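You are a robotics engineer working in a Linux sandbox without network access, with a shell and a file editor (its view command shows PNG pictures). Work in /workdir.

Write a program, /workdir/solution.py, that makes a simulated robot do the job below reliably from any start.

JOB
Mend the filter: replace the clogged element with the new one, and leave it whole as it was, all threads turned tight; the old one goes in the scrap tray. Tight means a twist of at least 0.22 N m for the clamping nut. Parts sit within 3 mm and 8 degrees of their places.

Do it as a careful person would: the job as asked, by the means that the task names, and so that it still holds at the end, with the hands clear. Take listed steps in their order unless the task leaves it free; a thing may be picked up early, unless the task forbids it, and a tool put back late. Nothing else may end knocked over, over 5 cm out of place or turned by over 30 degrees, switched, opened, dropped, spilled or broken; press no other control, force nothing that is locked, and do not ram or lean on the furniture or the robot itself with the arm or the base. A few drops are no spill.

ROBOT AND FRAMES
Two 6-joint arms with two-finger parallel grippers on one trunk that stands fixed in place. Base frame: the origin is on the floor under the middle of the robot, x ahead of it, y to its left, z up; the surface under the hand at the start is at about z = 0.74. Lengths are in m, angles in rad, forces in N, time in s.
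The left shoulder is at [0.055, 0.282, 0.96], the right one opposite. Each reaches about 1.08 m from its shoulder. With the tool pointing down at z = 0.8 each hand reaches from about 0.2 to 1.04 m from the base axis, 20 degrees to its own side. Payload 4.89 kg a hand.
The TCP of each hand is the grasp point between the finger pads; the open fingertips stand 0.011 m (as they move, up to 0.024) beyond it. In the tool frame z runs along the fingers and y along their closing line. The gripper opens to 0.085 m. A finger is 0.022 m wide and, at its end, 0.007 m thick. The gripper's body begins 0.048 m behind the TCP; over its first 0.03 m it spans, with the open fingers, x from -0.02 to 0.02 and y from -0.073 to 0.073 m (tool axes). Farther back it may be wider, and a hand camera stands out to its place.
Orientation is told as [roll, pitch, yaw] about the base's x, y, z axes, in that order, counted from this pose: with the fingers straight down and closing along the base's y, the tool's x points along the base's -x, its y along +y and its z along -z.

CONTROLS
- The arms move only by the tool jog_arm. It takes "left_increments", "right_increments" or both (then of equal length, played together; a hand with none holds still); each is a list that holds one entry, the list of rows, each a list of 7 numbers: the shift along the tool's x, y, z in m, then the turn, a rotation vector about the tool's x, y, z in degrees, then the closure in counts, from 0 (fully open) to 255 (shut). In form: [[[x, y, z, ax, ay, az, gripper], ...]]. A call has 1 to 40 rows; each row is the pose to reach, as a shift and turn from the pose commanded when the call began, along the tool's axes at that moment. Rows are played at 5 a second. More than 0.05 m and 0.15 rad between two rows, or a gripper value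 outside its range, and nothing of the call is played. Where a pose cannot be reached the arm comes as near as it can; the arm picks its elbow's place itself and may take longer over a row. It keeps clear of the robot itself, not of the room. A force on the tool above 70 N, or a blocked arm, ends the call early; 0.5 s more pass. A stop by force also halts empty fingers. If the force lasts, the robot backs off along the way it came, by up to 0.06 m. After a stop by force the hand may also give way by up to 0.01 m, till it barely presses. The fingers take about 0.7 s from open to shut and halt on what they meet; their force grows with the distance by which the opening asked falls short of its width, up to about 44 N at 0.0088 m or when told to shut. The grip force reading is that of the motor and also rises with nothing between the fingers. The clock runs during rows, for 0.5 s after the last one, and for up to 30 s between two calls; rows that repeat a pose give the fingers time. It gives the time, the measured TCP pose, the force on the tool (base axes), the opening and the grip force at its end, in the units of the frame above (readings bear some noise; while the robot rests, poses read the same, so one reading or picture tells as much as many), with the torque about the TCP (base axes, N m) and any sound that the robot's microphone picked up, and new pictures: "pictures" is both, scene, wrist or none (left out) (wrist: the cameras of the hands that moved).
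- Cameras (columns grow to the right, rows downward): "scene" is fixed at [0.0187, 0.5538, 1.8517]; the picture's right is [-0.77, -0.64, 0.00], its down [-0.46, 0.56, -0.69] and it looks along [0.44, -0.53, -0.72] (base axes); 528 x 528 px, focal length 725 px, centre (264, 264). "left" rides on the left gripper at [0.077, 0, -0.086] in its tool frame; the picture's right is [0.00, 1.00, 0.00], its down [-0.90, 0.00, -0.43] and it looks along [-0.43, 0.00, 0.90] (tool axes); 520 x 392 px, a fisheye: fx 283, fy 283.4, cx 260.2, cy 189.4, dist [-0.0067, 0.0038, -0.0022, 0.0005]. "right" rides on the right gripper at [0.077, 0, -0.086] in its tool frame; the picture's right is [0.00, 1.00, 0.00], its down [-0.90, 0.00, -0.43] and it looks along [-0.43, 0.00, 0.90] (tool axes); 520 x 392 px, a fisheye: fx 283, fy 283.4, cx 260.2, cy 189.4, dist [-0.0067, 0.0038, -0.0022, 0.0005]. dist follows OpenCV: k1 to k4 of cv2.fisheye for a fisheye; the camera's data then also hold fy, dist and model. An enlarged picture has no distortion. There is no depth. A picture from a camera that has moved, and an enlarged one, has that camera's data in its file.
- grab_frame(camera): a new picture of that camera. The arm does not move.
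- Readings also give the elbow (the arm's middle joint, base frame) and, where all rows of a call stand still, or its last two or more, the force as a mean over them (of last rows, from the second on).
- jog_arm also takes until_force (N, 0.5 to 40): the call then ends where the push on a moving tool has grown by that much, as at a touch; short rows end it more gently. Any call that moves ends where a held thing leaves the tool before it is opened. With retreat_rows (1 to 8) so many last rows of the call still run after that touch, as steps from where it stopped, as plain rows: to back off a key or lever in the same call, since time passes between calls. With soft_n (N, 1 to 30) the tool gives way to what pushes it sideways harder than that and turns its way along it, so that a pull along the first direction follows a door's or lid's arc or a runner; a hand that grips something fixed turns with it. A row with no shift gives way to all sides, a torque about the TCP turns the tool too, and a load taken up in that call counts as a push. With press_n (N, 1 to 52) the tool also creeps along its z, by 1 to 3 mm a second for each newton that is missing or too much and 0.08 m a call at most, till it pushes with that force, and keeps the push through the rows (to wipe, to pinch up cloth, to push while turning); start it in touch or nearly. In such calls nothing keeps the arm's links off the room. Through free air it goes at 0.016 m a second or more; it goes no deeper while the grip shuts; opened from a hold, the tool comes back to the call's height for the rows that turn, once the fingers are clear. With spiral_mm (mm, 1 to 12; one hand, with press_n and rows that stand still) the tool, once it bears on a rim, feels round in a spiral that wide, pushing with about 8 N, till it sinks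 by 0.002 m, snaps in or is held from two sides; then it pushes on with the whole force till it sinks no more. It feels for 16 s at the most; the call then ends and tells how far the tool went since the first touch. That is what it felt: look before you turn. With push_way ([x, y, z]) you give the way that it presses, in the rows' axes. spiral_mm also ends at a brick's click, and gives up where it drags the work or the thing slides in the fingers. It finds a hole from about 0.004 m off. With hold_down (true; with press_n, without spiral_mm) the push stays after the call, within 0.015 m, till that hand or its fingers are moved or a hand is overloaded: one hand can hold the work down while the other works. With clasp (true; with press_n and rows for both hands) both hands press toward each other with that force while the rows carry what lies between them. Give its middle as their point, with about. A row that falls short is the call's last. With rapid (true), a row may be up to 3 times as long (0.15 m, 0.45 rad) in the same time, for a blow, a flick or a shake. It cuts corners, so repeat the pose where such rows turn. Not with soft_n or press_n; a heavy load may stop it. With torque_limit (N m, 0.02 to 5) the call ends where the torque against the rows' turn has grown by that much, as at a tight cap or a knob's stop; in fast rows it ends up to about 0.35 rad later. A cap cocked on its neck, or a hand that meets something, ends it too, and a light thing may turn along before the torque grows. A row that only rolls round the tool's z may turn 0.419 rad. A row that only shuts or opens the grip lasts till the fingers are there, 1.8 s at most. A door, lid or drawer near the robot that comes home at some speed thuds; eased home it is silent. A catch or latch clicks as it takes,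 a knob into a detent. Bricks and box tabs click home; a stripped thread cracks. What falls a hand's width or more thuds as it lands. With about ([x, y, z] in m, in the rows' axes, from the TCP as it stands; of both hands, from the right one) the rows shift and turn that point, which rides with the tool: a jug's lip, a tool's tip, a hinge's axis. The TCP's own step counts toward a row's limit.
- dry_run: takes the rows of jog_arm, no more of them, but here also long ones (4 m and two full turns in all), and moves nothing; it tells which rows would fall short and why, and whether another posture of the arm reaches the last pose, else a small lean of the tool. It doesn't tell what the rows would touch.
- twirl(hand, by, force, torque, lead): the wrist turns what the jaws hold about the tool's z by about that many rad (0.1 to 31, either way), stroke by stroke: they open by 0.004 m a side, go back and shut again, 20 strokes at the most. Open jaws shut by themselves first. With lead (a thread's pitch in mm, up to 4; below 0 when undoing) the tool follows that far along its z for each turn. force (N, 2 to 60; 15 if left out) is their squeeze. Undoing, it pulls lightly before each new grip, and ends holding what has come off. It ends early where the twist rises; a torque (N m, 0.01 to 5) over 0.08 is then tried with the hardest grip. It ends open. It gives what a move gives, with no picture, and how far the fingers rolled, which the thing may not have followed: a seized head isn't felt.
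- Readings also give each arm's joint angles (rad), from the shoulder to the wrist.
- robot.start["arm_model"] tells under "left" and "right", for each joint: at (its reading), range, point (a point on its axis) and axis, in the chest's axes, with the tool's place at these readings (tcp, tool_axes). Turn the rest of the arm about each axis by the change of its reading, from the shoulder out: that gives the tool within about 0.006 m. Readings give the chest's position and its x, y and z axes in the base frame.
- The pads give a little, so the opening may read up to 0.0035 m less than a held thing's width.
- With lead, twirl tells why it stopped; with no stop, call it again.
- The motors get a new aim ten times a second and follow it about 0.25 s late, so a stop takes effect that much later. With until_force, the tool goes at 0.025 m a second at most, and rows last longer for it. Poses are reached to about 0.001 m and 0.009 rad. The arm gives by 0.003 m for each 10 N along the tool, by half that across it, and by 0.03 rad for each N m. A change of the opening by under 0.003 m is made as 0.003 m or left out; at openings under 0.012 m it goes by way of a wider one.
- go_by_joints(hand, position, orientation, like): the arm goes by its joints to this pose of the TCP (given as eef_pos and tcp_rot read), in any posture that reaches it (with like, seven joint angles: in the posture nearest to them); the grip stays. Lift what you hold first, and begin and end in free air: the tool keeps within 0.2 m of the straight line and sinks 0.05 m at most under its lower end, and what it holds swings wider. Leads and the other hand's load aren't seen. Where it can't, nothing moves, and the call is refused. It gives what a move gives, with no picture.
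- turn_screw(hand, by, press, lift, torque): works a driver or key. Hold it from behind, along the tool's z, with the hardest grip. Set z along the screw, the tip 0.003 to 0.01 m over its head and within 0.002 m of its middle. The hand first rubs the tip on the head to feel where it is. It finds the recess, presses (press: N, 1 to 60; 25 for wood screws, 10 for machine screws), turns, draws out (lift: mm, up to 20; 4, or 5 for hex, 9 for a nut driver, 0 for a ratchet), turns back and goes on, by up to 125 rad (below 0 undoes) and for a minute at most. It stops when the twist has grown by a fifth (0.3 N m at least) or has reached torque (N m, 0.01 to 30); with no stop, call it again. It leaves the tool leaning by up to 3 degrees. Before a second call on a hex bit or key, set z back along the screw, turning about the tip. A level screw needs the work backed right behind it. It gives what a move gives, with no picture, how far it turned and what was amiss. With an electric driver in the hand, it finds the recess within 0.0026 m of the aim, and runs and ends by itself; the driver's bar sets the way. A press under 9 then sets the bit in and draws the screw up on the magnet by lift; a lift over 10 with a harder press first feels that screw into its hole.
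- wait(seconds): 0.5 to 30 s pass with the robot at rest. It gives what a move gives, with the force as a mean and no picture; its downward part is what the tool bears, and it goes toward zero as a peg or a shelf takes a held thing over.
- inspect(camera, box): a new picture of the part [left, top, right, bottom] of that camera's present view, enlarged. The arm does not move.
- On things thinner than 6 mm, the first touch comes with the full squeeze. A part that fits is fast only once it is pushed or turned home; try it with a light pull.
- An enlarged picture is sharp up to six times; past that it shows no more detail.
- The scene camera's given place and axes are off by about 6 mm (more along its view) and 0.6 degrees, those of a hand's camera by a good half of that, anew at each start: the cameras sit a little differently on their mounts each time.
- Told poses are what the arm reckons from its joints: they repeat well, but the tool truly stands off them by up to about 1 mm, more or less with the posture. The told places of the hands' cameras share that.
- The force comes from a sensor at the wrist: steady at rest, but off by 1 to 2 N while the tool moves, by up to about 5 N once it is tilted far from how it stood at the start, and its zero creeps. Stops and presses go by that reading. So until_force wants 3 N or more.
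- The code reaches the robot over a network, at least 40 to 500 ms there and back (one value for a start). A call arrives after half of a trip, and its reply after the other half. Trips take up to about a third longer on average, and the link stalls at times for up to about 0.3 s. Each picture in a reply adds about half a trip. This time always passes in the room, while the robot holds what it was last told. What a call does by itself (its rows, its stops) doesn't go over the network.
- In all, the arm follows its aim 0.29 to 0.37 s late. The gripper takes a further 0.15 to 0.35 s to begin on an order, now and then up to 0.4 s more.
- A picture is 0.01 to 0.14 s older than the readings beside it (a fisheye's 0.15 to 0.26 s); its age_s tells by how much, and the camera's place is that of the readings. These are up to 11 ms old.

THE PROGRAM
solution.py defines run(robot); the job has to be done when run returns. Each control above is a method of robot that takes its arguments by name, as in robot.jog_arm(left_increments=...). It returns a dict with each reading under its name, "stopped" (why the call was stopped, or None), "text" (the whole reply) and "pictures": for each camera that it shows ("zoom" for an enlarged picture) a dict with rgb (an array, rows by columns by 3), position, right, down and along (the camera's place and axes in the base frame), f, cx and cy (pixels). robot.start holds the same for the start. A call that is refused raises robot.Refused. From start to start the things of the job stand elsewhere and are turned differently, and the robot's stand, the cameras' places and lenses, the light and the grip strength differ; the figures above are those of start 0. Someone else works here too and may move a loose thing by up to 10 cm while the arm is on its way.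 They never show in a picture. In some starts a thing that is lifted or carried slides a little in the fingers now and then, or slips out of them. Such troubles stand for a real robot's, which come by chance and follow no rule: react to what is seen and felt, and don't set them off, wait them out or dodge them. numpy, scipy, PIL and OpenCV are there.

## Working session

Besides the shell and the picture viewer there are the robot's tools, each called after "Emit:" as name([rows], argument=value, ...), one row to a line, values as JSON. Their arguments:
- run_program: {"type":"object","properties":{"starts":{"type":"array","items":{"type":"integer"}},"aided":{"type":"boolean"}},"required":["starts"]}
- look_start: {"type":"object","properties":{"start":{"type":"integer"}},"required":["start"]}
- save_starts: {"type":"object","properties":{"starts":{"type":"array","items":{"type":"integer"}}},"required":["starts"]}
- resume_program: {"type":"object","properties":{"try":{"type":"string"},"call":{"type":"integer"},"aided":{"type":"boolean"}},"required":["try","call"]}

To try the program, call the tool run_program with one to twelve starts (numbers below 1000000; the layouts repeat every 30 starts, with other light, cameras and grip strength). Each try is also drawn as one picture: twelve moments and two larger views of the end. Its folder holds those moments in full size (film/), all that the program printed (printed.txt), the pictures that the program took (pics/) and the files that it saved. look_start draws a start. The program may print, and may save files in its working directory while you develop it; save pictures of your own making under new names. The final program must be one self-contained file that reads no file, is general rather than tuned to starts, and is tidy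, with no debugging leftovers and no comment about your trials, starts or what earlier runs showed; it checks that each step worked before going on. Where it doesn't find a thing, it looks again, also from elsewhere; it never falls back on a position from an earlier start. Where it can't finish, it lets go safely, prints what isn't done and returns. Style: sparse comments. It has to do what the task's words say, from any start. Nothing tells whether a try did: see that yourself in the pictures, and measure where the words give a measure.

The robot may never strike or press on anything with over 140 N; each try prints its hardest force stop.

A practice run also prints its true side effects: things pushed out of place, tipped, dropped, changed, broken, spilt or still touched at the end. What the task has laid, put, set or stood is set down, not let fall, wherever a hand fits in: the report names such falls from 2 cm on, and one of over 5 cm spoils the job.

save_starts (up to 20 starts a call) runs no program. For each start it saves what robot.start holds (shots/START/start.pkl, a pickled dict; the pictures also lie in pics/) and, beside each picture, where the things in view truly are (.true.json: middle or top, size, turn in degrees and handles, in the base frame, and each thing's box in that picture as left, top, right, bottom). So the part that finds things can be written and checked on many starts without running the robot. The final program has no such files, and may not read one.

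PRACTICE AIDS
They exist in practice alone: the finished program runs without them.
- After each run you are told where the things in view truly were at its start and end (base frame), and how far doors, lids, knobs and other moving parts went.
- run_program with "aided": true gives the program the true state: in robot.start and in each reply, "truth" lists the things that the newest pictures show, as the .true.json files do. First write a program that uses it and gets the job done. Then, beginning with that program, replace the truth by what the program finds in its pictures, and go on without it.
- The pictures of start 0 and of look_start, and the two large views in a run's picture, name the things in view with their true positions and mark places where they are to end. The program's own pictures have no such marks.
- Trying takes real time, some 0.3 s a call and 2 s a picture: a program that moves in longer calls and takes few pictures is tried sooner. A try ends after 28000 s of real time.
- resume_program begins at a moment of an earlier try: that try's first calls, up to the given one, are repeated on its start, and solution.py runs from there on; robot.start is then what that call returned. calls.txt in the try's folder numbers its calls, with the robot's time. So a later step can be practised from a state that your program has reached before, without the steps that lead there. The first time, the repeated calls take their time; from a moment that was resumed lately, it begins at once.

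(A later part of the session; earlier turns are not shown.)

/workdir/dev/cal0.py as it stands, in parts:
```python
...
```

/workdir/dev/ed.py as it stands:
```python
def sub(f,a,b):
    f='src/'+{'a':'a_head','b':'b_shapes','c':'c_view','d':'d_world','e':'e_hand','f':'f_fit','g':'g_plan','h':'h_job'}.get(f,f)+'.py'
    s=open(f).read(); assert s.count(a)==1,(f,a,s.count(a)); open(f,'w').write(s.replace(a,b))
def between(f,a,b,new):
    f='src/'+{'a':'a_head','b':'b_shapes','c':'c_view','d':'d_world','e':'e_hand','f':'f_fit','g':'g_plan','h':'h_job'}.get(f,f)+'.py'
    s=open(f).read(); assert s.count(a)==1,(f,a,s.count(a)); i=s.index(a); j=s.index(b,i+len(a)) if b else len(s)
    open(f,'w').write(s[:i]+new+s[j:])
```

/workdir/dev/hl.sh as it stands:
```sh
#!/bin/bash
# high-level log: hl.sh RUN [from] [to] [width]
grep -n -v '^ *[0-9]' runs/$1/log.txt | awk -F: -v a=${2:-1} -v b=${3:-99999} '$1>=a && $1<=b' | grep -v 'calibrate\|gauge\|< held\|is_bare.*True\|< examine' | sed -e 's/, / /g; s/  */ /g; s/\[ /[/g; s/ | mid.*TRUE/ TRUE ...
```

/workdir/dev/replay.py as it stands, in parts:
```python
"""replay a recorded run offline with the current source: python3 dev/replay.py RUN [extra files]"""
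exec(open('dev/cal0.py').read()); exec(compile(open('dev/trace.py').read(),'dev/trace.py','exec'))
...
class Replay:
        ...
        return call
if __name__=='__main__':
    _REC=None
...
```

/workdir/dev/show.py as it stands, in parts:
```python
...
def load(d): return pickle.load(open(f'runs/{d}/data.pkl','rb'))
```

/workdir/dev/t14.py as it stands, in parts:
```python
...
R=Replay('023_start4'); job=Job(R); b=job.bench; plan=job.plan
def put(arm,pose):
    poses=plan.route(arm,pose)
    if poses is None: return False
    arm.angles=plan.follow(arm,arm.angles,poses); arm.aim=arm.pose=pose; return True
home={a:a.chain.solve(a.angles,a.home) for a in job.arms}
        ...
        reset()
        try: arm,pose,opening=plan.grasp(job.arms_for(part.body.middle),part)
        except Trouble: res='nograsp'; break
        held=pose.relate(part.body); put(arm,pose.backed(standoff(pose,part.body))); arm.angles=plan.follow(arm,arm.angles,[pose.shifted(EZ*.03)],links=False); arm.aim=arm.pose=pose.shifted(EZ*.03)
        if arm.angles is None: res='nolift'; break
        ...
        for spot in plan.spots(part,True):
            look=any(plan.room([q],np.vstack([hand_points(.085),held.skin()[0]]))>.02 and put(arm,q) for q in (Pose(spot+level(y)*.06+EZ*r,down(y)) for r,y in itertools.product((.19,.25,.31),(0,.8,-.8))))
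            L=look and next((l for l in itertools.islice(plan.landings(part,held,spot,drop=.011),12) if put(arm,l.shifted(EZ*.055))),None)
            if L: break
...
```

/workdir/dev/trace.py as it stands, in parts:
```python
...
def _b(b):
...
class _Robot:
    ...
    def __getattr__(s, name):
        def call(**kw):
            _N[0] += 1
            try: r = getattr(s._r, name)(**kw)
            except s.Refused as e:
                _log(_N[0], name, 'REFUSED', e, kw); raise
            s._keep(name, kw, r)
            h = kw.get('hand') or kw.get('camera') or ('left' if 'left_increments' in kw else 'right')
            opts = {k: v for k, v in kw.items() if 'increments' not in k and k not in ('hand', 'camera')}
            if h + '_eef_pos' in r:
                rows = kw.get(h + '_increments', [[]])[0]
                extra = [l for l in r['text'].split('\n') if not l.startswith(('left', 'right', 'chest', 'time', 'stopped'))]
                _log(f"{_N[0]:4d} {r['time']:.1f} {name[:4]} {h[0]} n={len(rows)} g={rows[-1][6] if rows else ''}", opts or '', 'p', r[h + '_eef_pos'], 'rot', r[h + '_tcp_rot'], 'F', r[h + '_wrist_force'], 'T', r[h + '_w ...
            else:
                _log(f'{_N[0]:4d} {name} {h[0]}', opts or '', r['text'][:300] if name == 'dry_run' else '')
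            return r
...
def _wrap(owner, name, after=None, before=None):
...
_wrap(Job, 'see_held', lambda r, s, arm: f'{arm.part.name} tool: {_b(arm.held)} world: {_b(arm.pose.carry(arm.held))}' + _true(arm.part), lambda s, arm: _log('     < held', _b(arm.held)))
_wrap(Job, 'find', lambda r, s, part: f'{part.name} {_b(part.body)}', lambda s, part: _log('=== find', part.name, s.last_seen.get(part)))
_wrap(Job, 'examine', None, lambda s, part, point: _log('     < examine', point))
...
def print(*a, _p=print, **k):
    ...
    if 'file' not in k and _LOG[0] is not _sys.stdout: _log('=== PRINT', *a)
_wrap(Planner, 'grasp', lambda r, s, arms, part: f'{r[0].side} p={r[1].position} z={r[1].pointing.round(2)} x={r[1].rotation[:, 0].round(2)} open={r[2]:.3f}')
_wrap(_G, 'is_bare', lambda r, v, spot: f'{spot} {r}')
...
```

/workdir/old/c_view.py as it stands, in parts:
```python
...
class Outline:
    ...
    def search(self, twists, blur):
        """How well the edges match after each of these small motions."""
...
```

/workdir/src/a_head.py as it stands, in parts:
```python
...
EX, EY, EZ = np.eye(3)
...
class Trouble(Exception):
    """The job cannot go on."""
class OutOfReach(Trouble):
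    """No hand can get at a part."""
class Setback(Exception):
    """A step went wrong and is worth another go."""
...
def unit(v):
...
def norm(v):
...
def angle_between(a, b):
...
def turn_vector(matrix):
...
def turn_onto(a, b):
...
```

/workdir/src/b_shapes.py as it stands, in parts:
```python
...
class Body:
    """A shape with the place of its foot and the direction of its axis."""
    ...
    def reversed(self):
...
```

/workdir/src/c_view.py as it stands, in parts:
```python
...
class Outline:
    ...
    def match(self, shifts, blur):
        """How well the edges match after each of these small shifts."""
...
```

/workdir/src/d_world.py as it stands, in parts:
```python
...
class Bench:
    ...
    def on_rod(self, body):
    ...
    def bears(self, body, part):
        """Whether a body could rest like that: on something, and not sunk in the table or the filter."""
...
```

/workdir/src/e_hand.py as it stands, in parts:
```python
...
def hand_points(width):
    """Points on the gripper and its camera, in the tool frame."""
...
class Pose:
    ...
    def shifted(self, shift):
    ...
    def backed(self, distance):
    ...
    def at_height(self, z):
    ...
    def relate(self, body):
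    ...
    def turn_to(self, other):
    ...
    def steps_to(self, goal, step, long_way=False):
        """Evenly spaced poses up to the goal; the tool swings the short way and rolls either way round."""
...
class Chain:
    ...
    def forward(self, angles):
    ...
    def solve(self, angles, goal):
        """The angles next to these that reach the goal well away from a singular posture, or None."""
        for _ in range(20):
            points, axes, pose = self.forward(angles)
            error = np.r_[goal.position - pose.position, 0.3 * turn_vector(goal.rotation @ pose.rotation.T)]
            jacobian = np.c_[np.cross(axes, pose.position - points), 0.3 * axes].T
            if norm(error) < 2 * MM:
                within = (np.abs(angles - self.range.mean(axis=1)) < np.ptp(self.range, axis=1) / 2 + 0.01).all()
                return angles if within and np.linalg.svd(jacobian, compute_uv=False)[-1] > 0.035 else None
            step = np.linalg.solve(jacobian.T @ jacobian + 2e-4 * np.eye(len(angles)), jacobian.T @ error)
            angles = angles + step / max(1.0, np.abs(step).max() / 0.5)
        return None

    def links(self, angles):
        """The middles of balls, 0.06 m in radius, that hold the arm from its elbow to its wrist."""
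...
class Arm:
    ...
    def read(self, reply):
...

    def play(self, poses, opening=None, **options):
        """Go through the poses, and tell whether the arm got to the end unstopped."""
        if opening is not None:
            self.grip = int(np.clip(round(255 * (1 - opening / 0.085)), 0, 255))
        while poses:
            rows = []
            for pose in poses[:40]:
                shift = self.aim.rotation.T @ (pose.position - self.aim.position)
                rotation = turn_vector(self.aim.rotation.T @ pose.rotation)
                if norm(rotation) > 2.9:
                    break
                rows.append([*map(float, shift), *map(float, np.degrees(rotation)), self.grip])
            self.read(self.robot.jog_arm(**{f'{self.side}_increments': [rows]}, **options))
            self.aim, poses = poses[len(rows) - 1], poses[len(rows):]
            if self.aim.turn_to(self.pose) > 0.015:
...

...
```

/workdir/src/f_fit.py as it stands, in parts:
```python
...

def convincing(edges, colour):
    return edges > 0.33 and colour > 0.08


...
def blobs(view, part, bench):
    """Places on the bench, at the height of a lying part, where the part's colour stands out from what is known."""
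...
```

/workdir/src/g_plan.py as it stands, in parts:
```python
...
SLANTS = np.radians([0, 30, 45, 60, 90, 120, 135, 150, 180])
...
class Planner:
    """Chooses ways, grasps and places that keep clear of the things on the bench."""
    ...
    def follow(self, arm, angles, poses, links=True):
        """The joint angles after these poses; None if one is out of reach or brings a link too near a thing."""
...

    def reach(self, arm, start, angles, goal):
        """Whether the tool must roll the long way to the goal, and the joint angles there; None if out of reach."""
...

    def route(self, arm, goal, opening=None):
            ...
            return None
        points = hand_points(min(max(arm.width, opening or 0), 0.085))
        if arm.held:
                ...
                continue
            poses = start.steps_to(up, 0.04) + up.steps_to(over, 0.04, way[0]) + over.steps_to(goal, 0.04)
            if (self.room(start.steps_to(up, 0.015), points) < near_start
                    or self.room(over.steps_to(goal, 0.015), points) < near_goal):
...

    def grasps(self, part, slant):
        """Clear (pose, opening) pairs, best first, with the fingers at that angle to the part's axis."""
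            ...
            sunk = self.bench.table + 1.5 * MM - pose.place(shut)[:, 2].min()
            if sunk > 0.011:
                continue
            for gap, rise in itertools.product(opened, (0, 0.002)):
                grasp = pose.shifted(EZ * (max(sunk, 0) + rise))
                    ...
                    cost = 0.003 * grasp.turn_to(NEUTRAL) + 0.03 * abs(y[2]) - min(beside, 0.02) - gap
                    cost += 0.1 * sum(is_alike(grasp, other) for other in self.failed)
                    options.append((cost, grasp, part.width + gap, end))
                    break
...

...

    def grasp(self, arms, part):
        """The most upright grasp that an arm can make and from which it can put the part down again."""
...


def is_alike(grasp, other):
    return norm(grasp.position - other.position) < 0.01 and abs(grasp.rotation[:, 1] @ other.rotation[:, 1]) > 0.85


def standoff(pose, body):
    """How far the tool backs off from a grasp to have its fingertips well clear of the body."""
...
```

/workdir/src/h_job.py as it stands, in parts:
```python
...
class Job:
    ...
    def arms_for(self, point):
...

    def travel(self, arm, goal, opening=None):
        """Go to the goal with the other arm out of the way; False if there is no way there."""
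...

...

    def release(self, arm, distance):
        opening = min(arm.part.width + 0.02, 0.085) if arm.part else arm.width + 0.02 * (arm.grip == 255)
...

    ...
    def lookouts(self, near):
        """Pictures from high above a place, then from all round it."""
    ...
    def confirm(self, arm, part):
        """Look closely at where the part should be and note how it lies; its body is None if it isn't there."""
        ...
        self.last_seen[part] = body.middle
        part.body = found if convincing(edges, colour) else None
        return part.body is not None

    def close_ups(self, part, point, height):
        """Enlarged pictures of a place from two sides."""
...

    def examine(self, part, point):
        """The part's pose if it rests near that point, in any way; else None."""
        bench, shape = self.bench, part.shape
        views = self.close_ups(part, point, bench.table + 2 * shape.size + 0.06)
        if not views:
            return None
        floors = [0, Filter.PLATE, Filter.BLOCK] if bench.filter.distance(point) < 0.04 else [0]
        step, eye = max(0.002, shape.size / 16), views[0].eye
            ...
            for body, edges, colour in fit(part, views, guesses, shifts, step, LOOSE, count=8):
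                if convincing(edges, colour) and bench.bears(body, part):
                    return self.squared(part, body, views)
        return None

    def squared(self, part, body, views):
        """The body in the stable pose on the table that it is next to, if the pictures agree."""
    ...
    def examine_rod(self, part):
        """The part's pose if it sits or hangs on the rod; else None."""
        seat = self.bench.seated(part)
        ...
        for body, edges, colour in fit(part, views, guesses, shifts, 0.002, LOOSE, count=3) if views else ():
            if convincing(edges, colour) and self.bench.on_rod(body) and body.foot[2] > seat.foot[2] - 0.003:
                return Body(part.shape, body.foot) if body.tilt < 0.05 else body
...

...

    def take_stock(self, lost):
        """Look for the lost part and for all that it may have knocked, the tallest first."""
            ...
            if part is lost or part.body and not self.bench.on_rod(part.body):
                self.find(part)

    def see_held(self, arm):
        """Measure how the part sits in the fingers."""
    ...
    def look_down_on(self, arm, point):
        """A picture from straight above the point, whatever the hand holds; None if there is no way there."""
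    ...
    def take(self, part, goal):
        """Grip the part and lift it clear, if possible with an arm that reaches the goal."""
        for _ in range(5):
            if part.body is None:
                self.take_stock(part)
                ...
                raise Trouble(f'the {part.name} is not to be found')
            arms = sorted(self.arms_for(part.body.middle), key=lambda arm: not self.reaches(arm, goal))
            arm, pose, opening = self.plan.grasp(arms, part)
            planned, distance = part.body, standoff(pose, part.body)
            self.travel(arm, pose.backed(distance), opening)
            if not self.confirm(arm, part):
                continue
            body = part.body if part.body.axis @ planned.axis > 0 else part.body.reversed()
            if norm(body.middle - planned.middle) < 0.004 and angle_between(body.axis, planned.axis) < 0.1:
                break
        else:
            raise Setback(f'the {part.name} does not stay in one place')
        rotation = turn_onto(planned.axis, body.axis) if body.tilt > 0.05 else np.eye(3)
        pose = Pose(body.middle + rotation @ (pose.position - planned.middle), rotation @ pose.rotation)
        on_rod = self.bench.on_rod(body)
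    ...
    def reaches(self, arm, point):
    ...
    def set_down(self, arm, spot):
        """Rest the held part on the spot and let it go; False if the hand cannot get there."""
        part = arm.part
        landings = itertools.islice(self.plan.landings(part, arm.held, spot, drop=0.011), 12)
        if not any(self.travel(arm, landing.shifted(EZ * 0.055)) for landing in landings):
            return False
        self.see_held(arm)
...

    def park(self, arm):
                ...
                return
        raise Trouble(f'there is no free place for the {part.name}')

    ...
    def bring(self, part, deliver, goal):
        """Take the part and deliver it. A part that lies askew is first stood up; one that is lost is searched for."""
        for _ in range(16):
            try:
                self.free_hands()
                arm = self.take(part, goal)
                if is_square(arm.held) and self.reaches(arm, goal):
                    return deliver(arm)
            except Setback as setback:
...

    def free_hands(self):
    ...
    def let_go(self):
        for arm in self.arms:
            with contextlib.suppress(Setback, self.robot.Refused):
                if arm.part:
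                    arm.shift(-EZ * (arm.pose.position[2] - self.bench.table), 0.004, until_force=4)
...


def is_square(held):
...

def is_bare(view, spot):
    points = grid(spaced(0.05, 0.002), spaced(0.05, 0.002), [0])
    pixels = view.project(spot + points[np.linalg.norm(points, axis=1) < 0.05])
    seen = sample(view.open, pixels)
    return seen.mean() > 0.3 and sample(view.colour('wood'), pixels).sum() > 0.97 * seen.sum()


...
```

```bash
cd /workdir && cat > dev/t15.py <<'E'
exec(open('dev/replay.py').read().replace("__name__=='__main__'","0"))
import collections,builtins,re
_log=lambda *a:None; print=builtins.print
R=Replay('028_start0'); job=Job(R); plan=job.plan
out=pickle.load(open('runs/028_start0/probe.pkl','rb'))
why=collections.Counter(); data=[]
for side,poses,ang,text in out:
    arm=getattr(job,side); m=re.search(r'\(row (\d+): ([^;]*);',text)
    k=int(m[1]) if m else len(poses); why[m[2] if m else 'ok']+=1
    a=plan.follow(arm,ang,[Pose(*p) for p in poses[:k]],links=False)
    if a is None: continue
    L=arm.chain.links(a); P,_,pose=arm.chain.forward(a)
    data.append((side,m[2] if m else 'ok',L,P,pose,a))
print(why)
pickle.dump([(s,w,L,P,(p.position,p.rotation),a) for s,w,L,P,p,a in data],open('dev/probe2.pkl','wb'))
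for s,w,L,P,p,a in data:
    if w!='ok' and np.random.rand()<.6: print(s[0],w[:34],p.position.round(2),p.pointing.round(1),'w1',P[3].round(2),'w2',P[4].round(2),'w3',P[5].round(2),a.round(1))
a=job.left.chain.solve(job.left.angles,job.left.home); print(job.left.chain.forward(a)[0].round(2))
E
python3 dev/t15.py
```

```text
Counter({'ok': 623, 'the arm would meet the other arm': 40, "the arm would meet the robot's body": 37})
r the arm would meet the robot's bod [0.21 0.18 0.8 ] [ 0.2  0.8 -0.5] w1 [ 0.24 -0.13  0.84] w2 [ 0.13 -0.06  0.84] w3 [0.18 0.06 0.87] [1.  0.9 2.2 4.1 1.3 1. ]
r the arm would meet the other arm [0.33 0.32 1.01] [ 0.8  0.1 -0.6] w1 [0.23 0.18 1.11] w2 [0.11 0.22 1.11] w3 [0.21 0.31 1.09] [1.3 0.7 1.3 2.5 2.4 0.5]
l the arm would meet the robot's bod [0.22 0.3  0.91] [-0.  0. -1.] w1 [0.11 0.42 1.15] w2 [0.12 0.29 1.15] w3 [0.22 0.3  1.05] [-0.1 -0.9  2.7  1.8  1.6 -1.4]
r the arm would meet the other arm [0.3  0.17 0.87] [ 0.3 -0.8 -0.5] w1 [0.31 0.26 1.07] w2 [0.19 0.3  1.07] w3 [0.25 0.28 0.94] [1.2 1.  0.9 1.  2.2 0.4]
r the arm would meet the other arm [0.29 0.13 0.86] [ 0.5 -0.4 -0.8] w1 [0.26 0.08 1.07] w2 [0.14 0.13 1.07] w3 [0.23 0.18 0.97] [1.2 0.6 1.7 2.  2.2 1.1]
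r the arm would meet the robot's bod [0.45 0.14 0.85] [ 0.7 -0.5 -0.5] w1 [0.36 0.13 1.  ] w2 [0.24 0.19 1.  ] w3 [0.36 0.22 0.92] [1.1 0.8 1.4 1.9 2.6 1. ]
r the arm would meet the other arm [0.33 0.15 0.84] [ 0.7 -0.2 -0.7] w1 [0.24 0.06 1.  ] w2 [0.12 0.11 1.  ] w3 [0.23 0.18 0.94] [1.2 0.7 1.8 2.5 2.4 1.8]
r the arm would meet the robot's bod [ 0.43 -0.21  0.77] [ 0.9 -0.1 -0.5] w1 [ 0.23 -0.32  0.8 ] w2 [ 0.17 -0.21  0.8 ] w3 [ 0.31 -0.19  0.84] [0.5 1.1 2.5 4.6 2.1 0.6]
r the arm would meet the other arm [0.37 0.34 0.84] [ 0.7  0.5 -0.5] w1 [0.29 0.11 0.88] w2 [0.17 0.16 0.88] w3 [0.27 0.26 0.91] [ 1.1  1.   1.6  3.5  2.  -0.1]
l the arm would meet the robot's bod [0.23 0.28 0.85] [ 0. -0. -1.] w1 [0.13 0.41 1.09] w2 [0.13 0.29 1.09] w3 [0.23 0.28 0.99] [ 0.  -0.7  2.8  2.1  1.6  0. ]
r the arm would meet the other arm [0.31 0.31 0.99] [ 0.5  0.6 -0.5] w1 [0.27 0.05 1.04] w2 [0.16 0.1  1.04] w3 [0.24 0.22 1.07] [1.1 0.6 1.8 3.3 1.8 1.4]
r the arm would meet the robot's bod [ 0.34 -0.3   0.98] [ 0.4  0.7 -0.6] w1 [ 0.09 -0.46  1.17] w2 [ 0.2  -0.4   1.17] w3 [ 0.28 -0.4   1.06] [-1.1 -1.   2.6  1.   0.8 -0. ]
l the arm would meet the robot's bod [ 0.29 -0.35  0.82] [ 0.5 -0.7 -0.5] w1 [ 0.26 -0.1   0.85] w2 [ 0.14 -0.14  0.85] w3 [ 0.21 -0.26  0.89] [1.2 1.  1.6 3.6 1.8 2.6]
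l the arm would meet the robot's bod [ 0.27 -0.15  0.79] [ 0.5 -0.4 -0.7] w1 [0.22 0.07 0.9 ] w2 [0.1  0.02 0.9 ] w3 [ 0.19 -0.09  0.89] [1.1 0.7 2.2 3.6 1.9 0.7]
r the arm would meet the other arm [0.24 0.25 0.84] [-0.  0. -1.] w1 [0.31 0.1  1.08] w2 [0.2  0.16 1.08] w3 [0.24 0.25 0.98] [1.1 0.6 1.5 2.2 1.6 2.9]
r the arm would meet the robot's bod [ 0.28 -0.13  0.81] [-0.1  0.8 -0.6] w1 [ 0.19 -0.43  0.99] w2 [ 0.21 -0.31  0.99] w3 [ 0.29 -0.24  0.9 ] [-0.1  0.2  2.8  2.7  0.7 -1.5]
r the arm would meet the robot's bod [ 0.21 -0.23  0.93] [-0.5  0.5 -0.7] w1 [ 0.23 -0.45  1.17] w2 [ 0.26 -0.33  1.17] w3 [ 0.28 -0.3   1.03] [-0.2 -0.4  2.5  1.3  1.2 -2.4]
r the arm would meet the other arm [0.21 0.26 0.99] [-0.4  0.3 -0.9] w1 [0.35 0.03 1.2 ] w2 [0.25 0.1  1.2 ] w3 [0.27 0.21 1.12] [ 1.   0.4  1.5  2.   1.1 -0.4]
l the arm would meet the robot's bod [ 0.43 -0.09  0.77] [ 0.9  0.1 -0.5] w1 [0.28 0.02 0.84] w2 [ 0.18 -0.04  0.84] w3 [ 0.3  -0.1   0.84] [1.  0.9 1.9 3.4 2.5 2.6]
l the arm would meet the robot's bod [0.28 0.06 0.81] [ 0.8  0.3 -0.6] w1 [0.17 0.14 0.94] w2 [0.05 0.09 0.94] w3 [0.17 0.02 0.89] [1.2 0.6 2.4 3.1 2.5 1.8]
r the arm would meet the other arm [0.28 0.19 0.86] [ 0.5 -0.3 -0.8] w1 [0.24 0.12 1.07] w2 [0.12 0.16 1.07] w3 [0.21 0.23 0.98] [1.2 0.6 1.6 2.1 2.2 1.2]
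l the arm would meet the other arm [ 0.24 -0.23  0.84] [-0. -0. -1.] w1 [ 0.31 -0.08  1.09] w2 [ 0.19 -0.14  1.09] w3 [ 0.24 -0.23  0.99] [1.1 0.6 1.6 2.2 1.6 1.7]
r the arm would meet the other arm [0.4  0.29 0.89] [ 0.8  0.2 -0.5] w1 [0.29 0.12 0.95] w2 [0.18 0.17 0.95] w3 [0.29 0.26 0.96] [1.1 0.9 1.5 3.2 2.3 2.1]
l the arm would meet the robot's bod [0.24 0.14 0.79] [ 0.6  0.6 -0.5] w1 [0.17 0.12 0.96] w2 [0.05 0.07 0.96] w3 [0.15 0.05 0.86] [1.2 0.5 2.3 2.2 2.5 1.6]
r the arm would meet the other arm [0.28 0.06 0.9 ] [ 0.5 -0.7 -0.6] w1 [0.26 0.11 1.1 ] w2 [0.14 0.16 1.1 ] w3 [0.22 0.16 0.98] [ 1.2  0.6  1.5  1.4  2.3 -0. ]
r the arm would meet the other arm [0.24 0.18 0.89] [ 0.  0. -1.] w1 [0.31 0.03 1.13] w2 [0.2  0.1  1.13] w3 [0.24 0.18 1.03] [1.1 0.5 1.7 2.1 1.6 1.5]
r the arm would meet the other arm [0.27 0.27 0.95] [ 0.4  0.7 -0.6] w1 [ 0.25 -0.01  1.  ] w2 [0.14 0.05 1.  ] w3 [0.21 0.17 1.02] [1.1 0.6 2.  3.5 1.6 1.6]
l the arm would meet the other arm [ 0.41 -0.29  0.84] [ 0.8  0.1 -0.5] w1 [ 0.29 -0.18  0.93] w2 [ 0.17 -0.22  0.93] w3 [ 0.29 -0.3   0.92] [1.2 1.  1.3 2.8 2.5 0. ]
r the arm would meet the other arm [0.31 0.36 0.82] [ 0.4  0.2 -0.9] w1 [0.3  0.17 1.  ] w2 [0.18 0.22 1.  ] w3 [0.26 0.33 0.95] [1.2 0.9 1.3 2.6 1.8 1.5]
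r the arm would meet the other arm [0.28 0.15 0.89] [ 0.6 -0.2 -0.8] w1 [0.22 0.07 1.08] w2 [0.1  0.11 1.08] w3 [0.19 0.18 1.  ] [1.2 0.5 1.7 2.3 2.3 0.8]
l the arm would meet the robot's bod [0.37 0.29 0.91] [ 0.7  0.2 -0.7] w1 [0.17 0.38 1.01] w2 [0.13 0.26 1.01] w3 [0.27 0.26 1.  ] [0.3 0.  2.8 3.6 2.  0.2]
r the arm would meet the other arm [0.29 0.23 0.99] [ 0.6 -0.4 -0.7] w1 [0.25 0.22 1.19] w2 [0.12 0.25 1.19] w3 [0.21 0.3  1.09] [1.3 0.7 1.1 1.4 2.3 1. ]
r the arm would meet the other arm [0.23 0.23 0.95] [ 0.  0. -1.] w1 [0.3  0.08 1.19] w2 [0.19 0.14 1.19] w3 [0.23 0.23 1.09] [1.1 0.5 1.5 2.  1.6 0.3]
r the arm would meet the robot's bod [ 0.26 -0.25  0.95] [-0.2  0.8 -0.6] w1 [ 0.16 -0.5   1.17] w2 [ 0.25 -0.4   1.17] w3 [ 0.28 -0.37  1.03] [-0.7 -0.6  2.5  1.1  1.  -0.4]
l the arm would meet the other arm [ 0.29 -0.14  0.92] [ 0.7  0.3 -0.6] w1 [ 0.2  -0.09  1.09] w2 [ 0.08 -0.12  1.09] w3 [ 0.18 -0.19  1.01] [1.3 0.5 1.7 2.  2.5 0.6]
l the arm would meet the robot's bod [ 0.37 -0.24  0.82] [ 0.7 -0.5 -0.5] w1 [ 0.28 -0.03  0.86] w2 [ 0.17 -0.08  0.86] w3 [ 0.27 -0.18  0.89] [1.1 0.9 1.8 3.7 2.  0. ]
l the arm would meet the robot's bod [0.21 0.36 0.76] [-0.5  0.7 -0.5] w1 [0.32 0.33 0.96] w2 [0.29 0.21 0.96] w3 [0.29 0.26 0.83] [ 0.3  0.4  2.5  1.9  2.1 -0.6]
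r the arm would meet the robot's bod [ 0.39 -0.13  0.95] [ 0.7 -0.6 -0.5] w1 [ 0.27 -0.16  1.08] w2 [ 0.17 -0.08  1.08] w3 [ 0.3  -0.06  1.02] [0.9 0.2 2.3 2.4 2.6 0.9]
l the arm would meet the other arm [ 0.3  -0.3   0.82] [ 0.6 -0.4 -0.7] w1 [ 0.25 -0.09  0.93] w2 [ 0.13 -0.13  0.93] w3 [ 0.22 -0.24  0.92] [ 1.2  0.8  1.7  3.2  2.  -0.6]
r the arm would meet the other arm [0.28 0.28 0.95] [ 0.6  0.  -0.8] w1 [0.22 0.15 1.12] w2 [0.1  0.18 1.12] w3 [0.19 0.28 1.06] [1.3 0.6 1.5 2.3 2.2 2.3]
r the arm would meet the other arm [0.24 0.26 0.94] [ 0.  0. -1.] w1 [0.31 0.12 1.18] w2 [0.2  0.17 1.18] w3 [0.24 0.26 1.08] [1.1 0.6 1.4 1.9 1.6 1.6]
l the arm would meet the robot's bod [ 0.24 -0.04  0.79] [-0.  -0.9 -0.5] w1 [0.24 0.32 0.85] w2 [0.18 0.21 0.85] w3 [0.25 0.08 0.86] [ 0.5  0.9  2.6  4.1  0.7 -1. ]
l the arm would meet the robot's bod [ 0.32 -0.15  0.79] [ 0.8 -0.3 -0.5] w1 [0.22 0.03 0.85] w2 [ 0.1  -0.02  0.85] w3 [ 0.21 -0.11  0.87] [1.2 0.9 2.  3.7 2.2 0.2]
r the arm would meet the other arm [0.28 0.17 0.88] [ 0.9 -0.1 -0.5] w1 [0.18 0.07 0.99] w2 [0.05 0.1  0.99] w3 [0.16 0.18 0.95] [1.3 0.7 1.8 2.7 2.6 0.2]
r the arm would meet the robot's bod [ 0.37 -0.1   0.77] [ 0.6 -0.6 -0.5] w1 [ 0.28 -0.09  0.92] w2 [ 0.18 -0.02  0.92] w3 [ 0.29 -0.    0.84] [1.  0.7 2.1 2.4 2.6 1. ]
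r the arm would meet the other arm [0.27 0.23 0.89] [ 0.2 -0.4 -0.9] w1 [0.31 0.19 1.14] w2 [0.2  0.24 1.14] w3 [0.25 0.28 1.02] [1.2 0.7 1.2 1.6 1.9 0.1]
l the arm would meet the robot's bod [ 0.29 -0.12  0.8 ] [ 0.8  0.1 -0.6] w1 [ 0.19 -0.01  0.92] w2 [ 0.07 -0.05  0.92] w3 [ 0.18 -0.13  0.88] [1.3 0.7 2.  2.9 2.5 1.4]
[[ 0.06  0.42  0.96]
 [ 0.11  0.29  0.96]
 [-0.08  0.35  1.35]
 [ 0.28  0.5   1.36]
 [ 0.33  0.38  1.36]
 [ 0.42  0.42  1.26]]
```

```bash
cd /workdir && for r in runs/024_*; do c=$(grep -c '=== find' $r/log.txt); [ $c -gt 2 ] && echo "$r $c $(grep -c slipped $r/log.txt)"; done; grep -l 'find sealing' runs/024_*/log.txt; ls runs/024_start108; cat runs/024_start108/printed.txt
```

```text
runs/024_start111 3 0
runs/024_start112 3 1
runs/024_start175 3 1
runs/024_start111/log.txt
calls.txt
film
film.png
log.txt
pics
printed.txt
rec.pkl
solution.py
The filter is mended.
```

```bash
cd /workdir && dev/hl.sh 024_start111 | cut -c1-150 | head -70
```

```text
1: > survey [0.6958 0.0414 0.74 ] 0.02 [0.73 -0.1973 0.74 ] 0.02 [0.8258 -0.0271 0.74 ] -0.02
30:=== find new element None
39: > fit new element mid=[0.6461 0.1603 0.7717] ax=[-0.004 0.009 1. ] e=0.71 c=1.00
40: > find new element mid=[0.6461 0.1603 0.7717] ax=[-0.004 0.008 1. ]
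41:=== bring nut park
42: > grasp right p=[0.6949 0.0404 0.9125] z=[-0. 0. -1.] x=[-1. 0. 0.] open=0.061
46: > fit nut mid=[0.6953 0.0405 0.8969] ax=[-0.001 -0.004 1. ] e=0.54 c=1.00
66: > fit nut mid=[0.5453 0.0001 0.7808] ax=[0.015 -0. 1. ] e=0.47 c=0.77
67: > see_held nut tool: mid=[-0. -0.0006 0.0164] ax=[-0.017 -0.006 -1. ] world: mid=[0.5452 0.0001 0.7809] ax=[0.015 0.001 1. ]
73: > fit nut mid=[0.5456 0.0005 0.7523] ax=[0.001 -0.005 1. ] e=0.56 c=0.98
74:=== bring washer park
75: > grasp right p=[0.6949 0.0404 0.9015] z=[-0. 0. -1.] x=[-1. 0. 0.] open=0.045
78: > fit washer mid=[0.6946 0.0403 0.8815] ax=[0.001 -0.001 1. ] e=0.64 c=0.99
89: > fit washer mid=[0.4458 0.0196 0.7728] ax=[-0.002 -0.003 1. ] e=0.69 c=0.71
90: > see_held washer tool: mid=[-0.0008 -0.0004 0.0223] ax=[-0.001 -0.001 -1. ] world: mid=[0.4456 0.0196 0.773 ] ax=[0.001 -0.002 1. ]
96: > fit washer mid=[0.4439 0.0203 0.7447] ax=[0.001 -0.002 1. ] e=0.77 c=0.89
97:=== bring cover park
98: > grasp right p=[0.6949 0.0404 0.865 ] z=[-0. 0. -1.] x=[-1. 0. 0.] open=0.075
101: > fit cover mid=[0.695 0.0403 0.8286] ax=[0.001 -0.001 1. ] e=0.81 c=0.97
116: > fit cover mid=[0.5245 0.1005 0.8174] ax=[-0.002 -0.002 1. ] e=0.76 c=1.00
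117: > see_held cover tool: mid=[0.0002 -0.0005 0.0355] ax=[-0.004 -0.004 -1. ] world: mid=[0.5245 0.1005 0.8174] ax=[-0.002 -0.002 1. ]
123: > fit cover mid=[0.5247 0.1007 0.7871] ax=[0.002 -0.001 1. ] e=0.75 c=1.00
124:=== bring retainer park
125: > grasp right p=[0.6949 0.0404 0.877 ] z=[-0. 0. -1.] x=[-1. 0. 0.] open=0.054
128: > fit retainer mid=[0.695 0.0403 0.8569] ax=[0.002 -0.001 1. ] e=0.61 c=0.90
143: > fit retainer mid=[0.5055 -0.1 0.7808] ax=[0. -0. 1.] e=0.78 c=1.00
144: > see_held retainer tool: mid=[-0.0003 -0.0006 0.0199] ax=[-0.008 0.001 -1. ] world: mid=[0.5055 -0.1 0.7809] ax=[0.001 -0.001 1. ]
150: > fit retainer mid=[0.5045 -0.1003 0.751 ] ax=[-0.004 0.001 1. ] e=0.77 c=1.00
151:=== bring clogged element scrap
152: > grasp right p=[0.6949 0.0404 0.861 ] z=[-0. 0. -1.] x=[-1. 0. 0.] open=0.054
155: > fit clogged element mid=[0.6946 0.0402 0.8203] ax=[-0.001 -0.001 1. ] e=0.75 c=0.68
163: > find_tray [0.7273 -0.2014 0.74 ] 0.02 None
167: > fit clogged element mid=[0.7276 -0.2011 0.8022] ax=[-0.004 -0.008 1. ] e=0.72 c=0.74
168: > see_held clogged element tool: mid=[-0. -0.0004 0.0447] ax=[0.004 -0.006 -1. ] world: mid=[0.7275 -0.2011 0.8023] ax=[-0.005 -0.008 1. ]
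174: > fit clogged element mid=[0.7266 -0.2002 0.7766] ax=[-0.001 -0.001 1. ] e=0.82 c=0.58
177: > find_tray [0.7273 -0.2029 0.74 ] 0.00 None
178:=== bring new element put_on
179: > grasp left p=[0.646 0.1607 0.8127] z=[0. -0.01 -1. ] x=[-1. 0. -0.] open=0.054
183: > fit new element mid=[0.6459 0.1608 0.7721] ax=[-0. -0. 1.] e=0.78 c=0.91
192: > fit new element mid=[0.6939 0.0397 0.9559] ax=[0.006 -0.013 1. ] e=0.73 c=0.50
193: > see_held new element tool: mid=[0. 0.0011 0.0415] ax=[-0.006 -0.012 -1. ] world: mid=[0.6938 0.0397 0.956 ] ax=[0.005 -0.012 1. ]
202: > fit new element mid=[0.6952 0.0402 0.8201] ax=[0.001 -0.002 1. ] e=0.75 c=0.95
203:=== bring retainer put_on
204: > grasp right p=[0.5044 -0.1003 0.771 ] z=[0. -0. -1.] x=[-1. 0. -0.] open=0.054
208: > fit retainer mid=[0.5048 -0.1005 0.7511] ax=[-0.003 0.001 1. ] e=0.75 c=1.00
220: > fit retainer mid=[0.6953 0.0402 0.9371] ax=[0.002 -0.012 1. ] e=0.75 c=1.00
221: > see_held retainer tool: mid=[-0.0001 -0.0005 0.0208] ax=[-0.005 -0.009 -1. ] world: mid=[0.6952 0.0401 0.9372] ax=[0.004 -0.009 1. ]
227: > fit retainer mid=[0.6959 0.0405 0.8564] ax=[-0.002 0.001 1. ] e=0.63 c=0.90
228:=== bring cover put_on
229: > grasp right p=[0.5248 0.1007 0.8231] z=[-0. 0. -1.] x=[-1. 0. 0.] open=0.075
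232: > fit cover mid=[0.5247 0.1007 0.787 ] ax=[0.003 -0. 1. ] e=0.75 c=1.00
240: > fit cover mid=[0.6956 0.04 0.9725] ax=[0.001 -0.002 1. ] e=0.73 c=1.00
241: > see_held cover tool: mid=[-0.0008 -0.0005 0.0365] ax=[-0.003 -0.002 -1. ] world: mid=[0.6956 0.04 0.9725] ax=[0.001 -0.002 1. ]
250: > fit cover mid=[0.6953 0.0406 0.8284] ax=[0.001 -0.001 1. ] e=0.80 c=0.91
251:=== bring washer put_on
252: > grasp right p=[0.4439 0.0202 0.7657] z=[-0. 0. -1.] x=[-1. 0. 0.] open=0.045
255: > fit washer mid=[0.4442 0.0205 0.7448] ax=[0.002 -0.001 1. ] e=0.78 c=0.90
265:=== PRINT Trying again: the fingers did not get the washer.
266:=== find washer [0.4439 0.0203 0.7447]
274: > fit washer mid=[0.3611 0.0206 0.7447] ax=[-0.006 -0.007 1. ] e=0.67 c=1.00
275: > find washer mid=[0.3611 0.0206 0.7447] ax=[-0.002 -0.002 1. ]
276: > grasp right p=[0.3611 0.0205 0.7657] z=[0. 0. -1.] x=[-1. 0. -0.] open=0.045
279: > fit washer mid=[0.3611 0.0207 0.7448] ax=[0. -0.002 1. ] e=0.78 c=0.90
287: > fit washer mid=[0.694 0.0396 0.9325] ax=[0.005 -0.002 1. ] e=0.65 c=0.87
288: > see_held washer tool: mid=[0.0001 -0.0006 0.019 ] ax=[-0.005 0.001 -1. ] world: mid=[0.6942 0.0397 0.9323] ax=[0.002 -0.003 1. ]
298: > fit washer mid=[0.6944 0.0406 0.8809] ax=[0.001 -0.001 1. ] e=0.66 c=1.00
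299:=== bring nut put_on
300: > grasp right p=[0.5456 0.0004 0.7673] z=[-0. 0.01 -1. ] x=[-1. 0. 0.] open=0.061
303: > fit nut mid=[0.5458 0.0003 0.7522] ax=[-0.002 -0.006 1. ] e=0.51 c=0.98
312: > fit nut mid=[0.6946 0.0393 0.9378] ax=[0.003 0.001 1. ] e=0.43 c=0.81
```

```bash
cd /workdir && cat > dev/t16.py <<'E'
import pickle,numpy as np
D=pickle.load(open('dev/probe2.pkl','rb'))
rows=[]
for s,w,L,P,(p,R),a in D:
    L=L.copy(); sg=1 if s=='right' else -1
    L[:,1]*=sg
    # distance from links to trunk / other shoulder: vertical slab x<x0 for y>y0
    rows.append((w!='ok',L,a,p))
for x0 in (.14,.16,.18,.2,.22):
  for y0 in (-.25,-.2,-.15):
    for e in (2.5,2.6,2.7):
      for w in (0.9,1.0,1.1):
        bad=np.array([((L[:,0]<x0)&(L[:,1]>y0)).any() or a[2]>e or abs(a[4]-1.571)>w for _,L,a,p in rows]); t=np.array([r[0] for r in rows])
        if (t&~bad).sum()<=8 : print(x0,y0,e,w,'missed',(t&~bad).sum(),'of',t.sum(),'false',(bad&~t).sum(),'of',(~t).sum())
E
python3 dev/t16.py | sort -k10,10n | head -20
```

```text
0.2 -0.25 2.7 1.1 missed 8 of 77 false 119 of 623
0.2 -0.2 2.7 1.0 missed 8 of 77 false 122 of 623
0.22 -0.2 2.7 1.1 missed 7 of 77 false 123 of 623
0.2 -0.2 2.6 1.1 missed 7 of 77 false 124 of 623
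0.18 -0.25 2.6 1.0 missed 8 of 77 false 134 of 623
0.22 -0.15 2.6 1.1 missed 7 of 77 false 135 of 623
0.2 -0.25 2.6 1.1 missed 6 of 77 false 139 of 623
0.2 -0.25 2.7 1.0 missed 7 of 77 false 141 of 623
0.2 -0.2 2.6 1.0 missed 6 of 77 false 144 of 623
0.2 -0.2 2.7 0.9 missed 8 of 77 false 145 of 623
0.22 -0.2 2.7 1.0 missed 7 of 77 false 145 of 623
0.22 -0.2 2.6 1.1 missed 5 of 77 false 147 of 623
0.2 -0.15 2.5 1.1 missed 7 of 77 false 151 of 623
0.18 -0.25 2.5 1.1 missed 8 of 77 false 153 of 623
0.22 -0.15 2.6 1.0 missed 7 of 77 false 155 of 623
0.22 -0.25 2.7 1.1 missed 6 of 77 false 155 of 623
0.18 -0.25 2.6 0.9 missed 7 of 77 false 156 of 623
0.2 -0.25 2.6 1.0 missed 5 of 77 false 159 of 623
0.2 -0.2 2.5 1.1 missed 6 of 77 false 163 of 623
0.2 -0.25 2.7 0.9 missed 7 of 77 false 163 of 623
```

```bash
cd /workdir && cp -r src old/src_0640 && python3 - <<'E'
exec(open('dev/ed.py').read())
# ---- arm
between('e','''    def play(self, poses''','''            self.read(self.robot.jog_arm''','''    def row(self, pose):
        shift = self.aim.rotation.T @ (pose.position - self.aim.position)
        rotation = np.degrees(turn_vector(self.aim.rotation.T @ pose.rotation))
        return [*map(float, shift), *map(float, rotation), self.grip]

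    def could_play(self, poses):
        rows = [self.row(pose) for pose in poses[::-(len(poses) // 40 + 1)][::-1]]
        return 'fall short' not in self.robot.dry_run(**{f'{self.side}_increments': [rows]})['text']

    def play(self, poses, opening=None, **options):
        """Go through the poses, and tell whether the arm got to the end unstopped."""
        if opening is not None:
            self.grip = int(np.clip(round(255 * (1 - opening / 0.085)), 0, 255))
        while poses:
            rows = [*map(self.row, itertools.takewhile(lambda pose: self.aim.turn_to(pose) < 2.9, poses[:40]))]
''')
# ---- planner
between('g','''    def reach(self''','''        points = hand_points(min''','''    def reach(self, arm, start, angles, goal, *onward):
        """Whether the tool must roll the long way to the goal, and the joint angles there; None if out of reach."""
        for long_way in (False, True):
            there = self.follow(arm, angles, start.steps_to(goal, 0.08, long_way), links=False)
            if there is not None:
                return (long_way, there) if self.follow(arm, there, [goal, *onward]) is not None else None
        return None

    def visit(self, pose):
        """The poses of a hand that works at that pose, backs off and rises."""
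        away = pose.backed(0.06)
        return pose, away, away.at_height(max(away.position[2], self.bench.table + 0.18))

    def route(self, arm, goal, opening=None, onward=()):
        """Poses that lead up, over whatever is in the way, and down to the goal; or None."""
        start, way = arm.aim, self.reach(arm, arm.aim, arm.angles, goal, *onward)
        if way is None:
            return None
''')
sub('g','''            poses = start.steps_to(up, 0.04) + up.steps_to(over, 0.04, way[0]) + over.steps_to(goal, 0.04)
''','''            pace = 0.016 if arm.held else 0.04
            poses = start.steps_to(up, 0.04) + up.steps_to(over, pace, way[0]) + over.steps_to(goal, 0.04)
''')
sub('g','''            if sunk > 0.011:
                continue
''','''            failures = sum(is_alike(pose, other) for other in self.failed)
            if sunk > 0.011 or failures > 2:
                continue
''')
sub('g','''                    cost += 0.1 * sum(is_alike(grasp, other) for other in self.failed)
                    options.append((cost, grasp''','''                    options.append((cost + 0.1 * failures, grasp''')
between('g','''    def grasp(self, arms''','''

def is_alike''','''    def choices(self, arms, part):
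        """Grasps that an arm can make and from which it can put the part down again, the most upright first."""
        for slant in SLANTS:
            options, spots = self.grasps(part, slant), self.spots(part, slant > 0)[:3]
            for arm, (pose, opening, end) in itertools.product(arms, options[:12]):
                way = self.reach(arm, arm.aim, arm.angles, *self.visit(pose))
                landings = (landing for spot in spots
                            for landing in itertools.islice(self.landings(part, pose.relate(end), spot), 8))
                if way and any(self.reach(arm, pose, way[1], *self.visit(landing)) for landing in landings):
                    yield arm, pose, opening, end
''')
sub('g','''other.position) < 0.01 and''','''other.position) < 0.012 and''')
# ---- job
between('h','''    def travel(self''','''    def release''','''    def travel(self, arm, goal, opening=None, onward=()):
        """Go to the goal with the other arm out of the way; False if there is no way there, or none onward."""
        poses = self.plan.route(arm, goal, opening, onward)
        if poses is None:
            return False
        if goal is not arm.home:
            self.go_home(self.plan.other[arm])
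        if not arm.could_play([*poses, *onward]):
            return False
        if not arm.play(poses + poses[-1:], opening):
            raise Setback(f'the {arm.side} arm was held up: {arm.stopped}')
        return True

    def go_home(self, arm):
        for _ in range(5):
            if norm(arm.pose.position - arm.home.position) < 0.01 or self.travel(arm, arm.home):
                return
            arm.shift(0.04 * EZ + 0.02 * unit(arm.home.position - arm.aim.position), 0.005, until_force=8)
        raise Trouble(f'the {arm.side} arm finds no way back')

''')
between('h','''    def examine(self''','''        floors =''','''    def examine(self, part, point):
        """Matches for the part resting near that point in any way, as (body, edge score, colour score)."""
        bench, shape = self.bench, part.shape
        views = self.close_ups(part, point, bench.table + 2 * shape.size + 0.06)
        if not views:
            return
''')
sub('h','''                if convincing(edges, colour) and bench.bears(body, part):
                    return self.squared(part, body, views)
        return None
''','''                if plausible(edges, colour) and bench.bears(body, part):
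                    yield self.squared(part, body, views), edges, colour
''')
sub('h','''"""The part's pose if it sits or hangs on the rod; else None."""''','''"""Matches for the part sitting or hanging on the rod."""''')
between('h','''            if convincing(edges, colour) and self.bench.on_rod(body)''','''    def take_stock''','''            if plausible(edges, colour) and self.bench.on_rod(body) and body.foot[2] > seat.foot[2] - 0.003:
                yield Body(part.shape, body.foot) if body.tilt < 0.05 else body, edges, colour

    def sightings(self, part, fallen):
        """Matches for the part, beginning where it was last seen."""
        bench, tried = self.bench, []
        near = at_height(self.last_seen.get(part, bench.filter.origin + EY * 0.14), bench.table)
        if fallen:
            yield from self.examine_rod(part)
        for view in self.lookouts(near):
            places = sorted(blobs(view, part, bench), key=lambda blob: norm(blob[1] - near) / 0.3 - np.log(blob[0]))
            for point in [point for _, point in places if all(norm(point - other) > 0.025 for other in tried)][:2]:
                tried.append(point)
                yield from self.examine(part, point)

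    def find(self, part, fallen=False):
        """Search till a match leaves no doubt, or else take the best one."""
        part.body, matches = None, []
        for body, edges, colour in self.sightings(part, fallen):
            sure = edges > 0.5 and colour > 0.25
            matches.append((sure + edges + 0.2 * colour, body))
            if sure:
                break
        part.body = max(matches, key=lambda match: match[0])[1] if matches else None
        return part.body is not None

''')
sub('h','''                self.find(part)

''','''                self.find(part, part is lost)
        if lost.body is None:
            raise Trouble(f'the {lost.name} is not to be found')

''')
sub('h','''part.body = found if convincing(''','''part.body = found if plausible(''')
sub('f','def convincing','def plausible')
between('h','''        for _ in range(5):
            if part.body is None:''','''        rotation = turn_onto(planned.axis''','''        arms = sorted(self.arms_for(part.body.middle), key=lambda arm: not self.reaches(arm, goal))
        for arm, pose, opening, planned in self.plan.choices(arms, part):
            distance = standoff(pose, planned)
            if self.travel(arm, pose.backed(distance), opening, self.plan.visit(pose)):
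                break
        else:
            raise OutOfReach(f'no hand can get at the {part.name}')
        if not self.confirm(arm, part):
            raise Setback(f'the {part.name} is gone from its place')
        body = part.body if part.body.axis @ planned.axis > 0 else part.body.reversed()
        if norm(body.middle - planned.middle) > 0.004 or angle_between(body.axis, planned.axis) > 0.1:
            raise Setback(f'the {part.name} has moved')
''')
sub('h','''        landings = itertools.islice(self.plan.landings(part, arm.held, spot, drop=0.011), 12)
        if not any(self.travel(arm, landing.shifted(EZ * 0.055)) for landing in landings):
''','''        landings = itertools.islice(self.plan.landings(part, arm.held, spot, drop=0.011), 12)
        if not any(self.travel(arm, pose.shifted(EZ * 0.055), onward=self.plan.visit(pose)) for pose in landings):
''')
between('h','''        part = arm.part
        for spot in self.plan.spots''','''        raise Trouble(f'there is no free''','''        part, askew = arm.part, not is_square(arm.held)
        for spot in self.plan.spots(part, askew):
            if (askew or is_bare(self.look_down_on(arm, spot), spot)) and self.set_down(arm, spot):
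                return
''')
sub('h','''def is_bare(view, spot):
''','''def is_bare(view, spot):
    if view is None:
        return False
''')
sub('h','''                self.free_hands()
''','''                self.free_hands()
                if part.body is None:
                    self.take_stock(part)
''')
sub('h','for _ in range(16):','for _ in range(20):')
sub('h','''            with contextlib.suppress(Setback, self.robot.Refused):
                self.go_home(arm)''','''            with contextlib.suppress(Trouble, Setback, self.robot.Refused):
                self.go_home(arm)''')
E
python3 - <<'E'
s=open('/workdir/dev/trace.py').read()
a=s.index("_wrap(Planner, 'grasp'"); b=s.index('\n',a)
s=s[:a]+'''_choices = Planner.choices
def _choices2(s, arms, part):
    for r in _choices(s, arms, part):
        _log('     > choice', f'{r[0].side} p={r[1].position} z={r[1].pointing.round(2)} x={r[1].rotation[:, 0].round(2)} open={r[2]:.3f}'); yield r
Planner.choices = _choices2'''+s[b:]
s=s.replace("lambda r, s, part: f'{part.name} {_b(part.body)}', lambda s, part: _log(","lambda r, s, part, *a: f'{part.name} {_b(part.body)}', lambda s, part, *a: _log(")
s=s.replace("            _N[0] += 1\n","""            if name == 'dry_run':
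                r = s._r.dry_run(**kw)
                if 'fall short' in r['text']: _log('     > dry_run', r['text'][:200])
                return r
            _N[0] += 1
""")
open('/workdir/dev/trace.py','w').write(s)
s=open('/workdir/dev/replay.py').read()
s=s.replace("            s.i+=1\n","            if name=='dry_run': return {'text':'every row is in reach'}\n            s.i+=1\n")
open('/workdir/dev/replay.py','w').write(s)
s=open('/workdir/dev/t14.py').read()
s=s.replace("def put(arm,pose):\n    poses=plan.route(arm,pose)","def put(arm,pose,onward=()):\n    poses=plan.route(arm,pose,None,onward)")
s=s.replace("""        try: arm,pose,opening=plan.grasp(job.arms_for(part.body.middle),part)
        except Trouble: res='nograsp'; break
        held=pose.relate(part.body); put(arm,pose.backed(standoff(pose,part.body))); arm.angles""","""        for arm,pose,opening,end in plan.choices(job.arms_for(part.body.middle),part):
            if put(arm,pose.backed(standoff(pose,end)),plan.visit(pose)): break
        else: res='nograsp'; break
        held=pose.relate(end); arm.angles""")
s=s.replace("            look=any(","            look=True or any(").replace("put(arm,l.shifted(EZ*.055))","put(arm,l.shifted(EZ*.055),plan.visit(l))")
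open('/workdir/dev/t14.py','w').write(s)
E
cat dev/cal0.py | head; time timeout 550 python3 dev/t14.py 40 2>&1 | tail -50
```

```text
import sys,glob,json,time; sys.path.insert(0,'dev')
from show import *
for f in sorted(glob.glob('src/*.py')): exec(compile(open(f).read(),f,'exec'))
np.set_printoptions(suppress=True,linewidth=170,precision=4)
def overlay(view, pts, col=(255,255,0), k=2, im=None):
    if im is None: im=cv2.resize(view.rgb.astype(np.uint8),None,fx=k,fy=k,interpolation=cv2.INTER_CUBIC)
    for u in view.project(pts):
        if np.abs(u).max()<5000: cv2.circle(im,tuple(int(x) for x in ((u+.5)*k-.5)*16),14,col,-1,cv2.LINE_AA,4)
    return im
def loadpic(path):
nut 90 nograsp [] at [-0.064  0.044] ax [0.35 0.94 0.  ] gap 0.002 ox 0.745 1s
washer 90 nograsp [] at [-0.137 -0.006] ax [-0.66  0.75  0.  ] gap 0.006 ox 0.595 2s
retainer 90 nograsp [] at [-0.156 -0.1  ] ax [-0.27  0.96  0.  ] gap 0.002 ox 0.695 1s
old 90 nopark [30] at [-0.103 -0.248] ax [-1. -0.  0.] gap 0.045 ox 0.595 91s
('cover', 0) {'ok[0]': 13}
('cover', 90) {'ok[30, 0]': 5, 'ok[45, 0]': 1, 'ok[60, 0]': 1, 'ok[90, 45, 0]': 1}
('cover', 180) {'ok[120, 30, 0]': 19}
('new', 0) {'ok[0]': 29}
('new', 90) {'ok[30, 0]': 6, 'ok[45, 0]': 5}
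('nut', 0) {'ok[0]': 7}
('nut', 50) {'ok[0]': 4, 'ok[30, 0]': 3}
('nut', 90) {'ok[60, 0]': 1, 'ok[30, 0]': 10, 'ok[120, 60, 0]': 1, 'ok[45, 0]': 2, 'ok[90, 60, 0]': 1, 'ok[90, 30, 0]': 1, 'nograsp': 1}
('nut', 180) {'ok[120, 60, 0]': 9}
('old', 0) {'ok[0]': 24}
('old', 90) {'ok[30, 0]': 9, 'ok[90, 30, 0]': 1, 'ok[45, 0]': 4, 'nopark': 1, 'ok[60, 0]': 1}
('retainer', 0) {'ok[0]': 10}
('retainer', 90) {'ok[30, 0]': 4, 'ok[90, 45, 0]': 1, 'ok[45, 0]': 3, 'nograsp': 1, 'ok[60, 0]': 1}
('retainer', 143) {'ok[120, 30, 0]': 5, 'ok[120, 45, 0]': 3, 'ok[90, 30, 0]': 3, 'ok[135, 30, 0]': 1}
('retainer', 180) {'ok[120, 30, 0]': 5, 'ok[150, 30, 0]': 1, 'ok[135, 45, 0]': 1, 'ok[120, 45, 0]': 1}
('washer', 0) {'ok[0]': 17, 'ok[30, 0]': 2}
('washer', 90) {'ok[30, 0]': 16, 'ok[45, 0]': 4, 'nograsp': 1}
real	5m0.105s
user	4m55.765s
sys	0m4.264s
```

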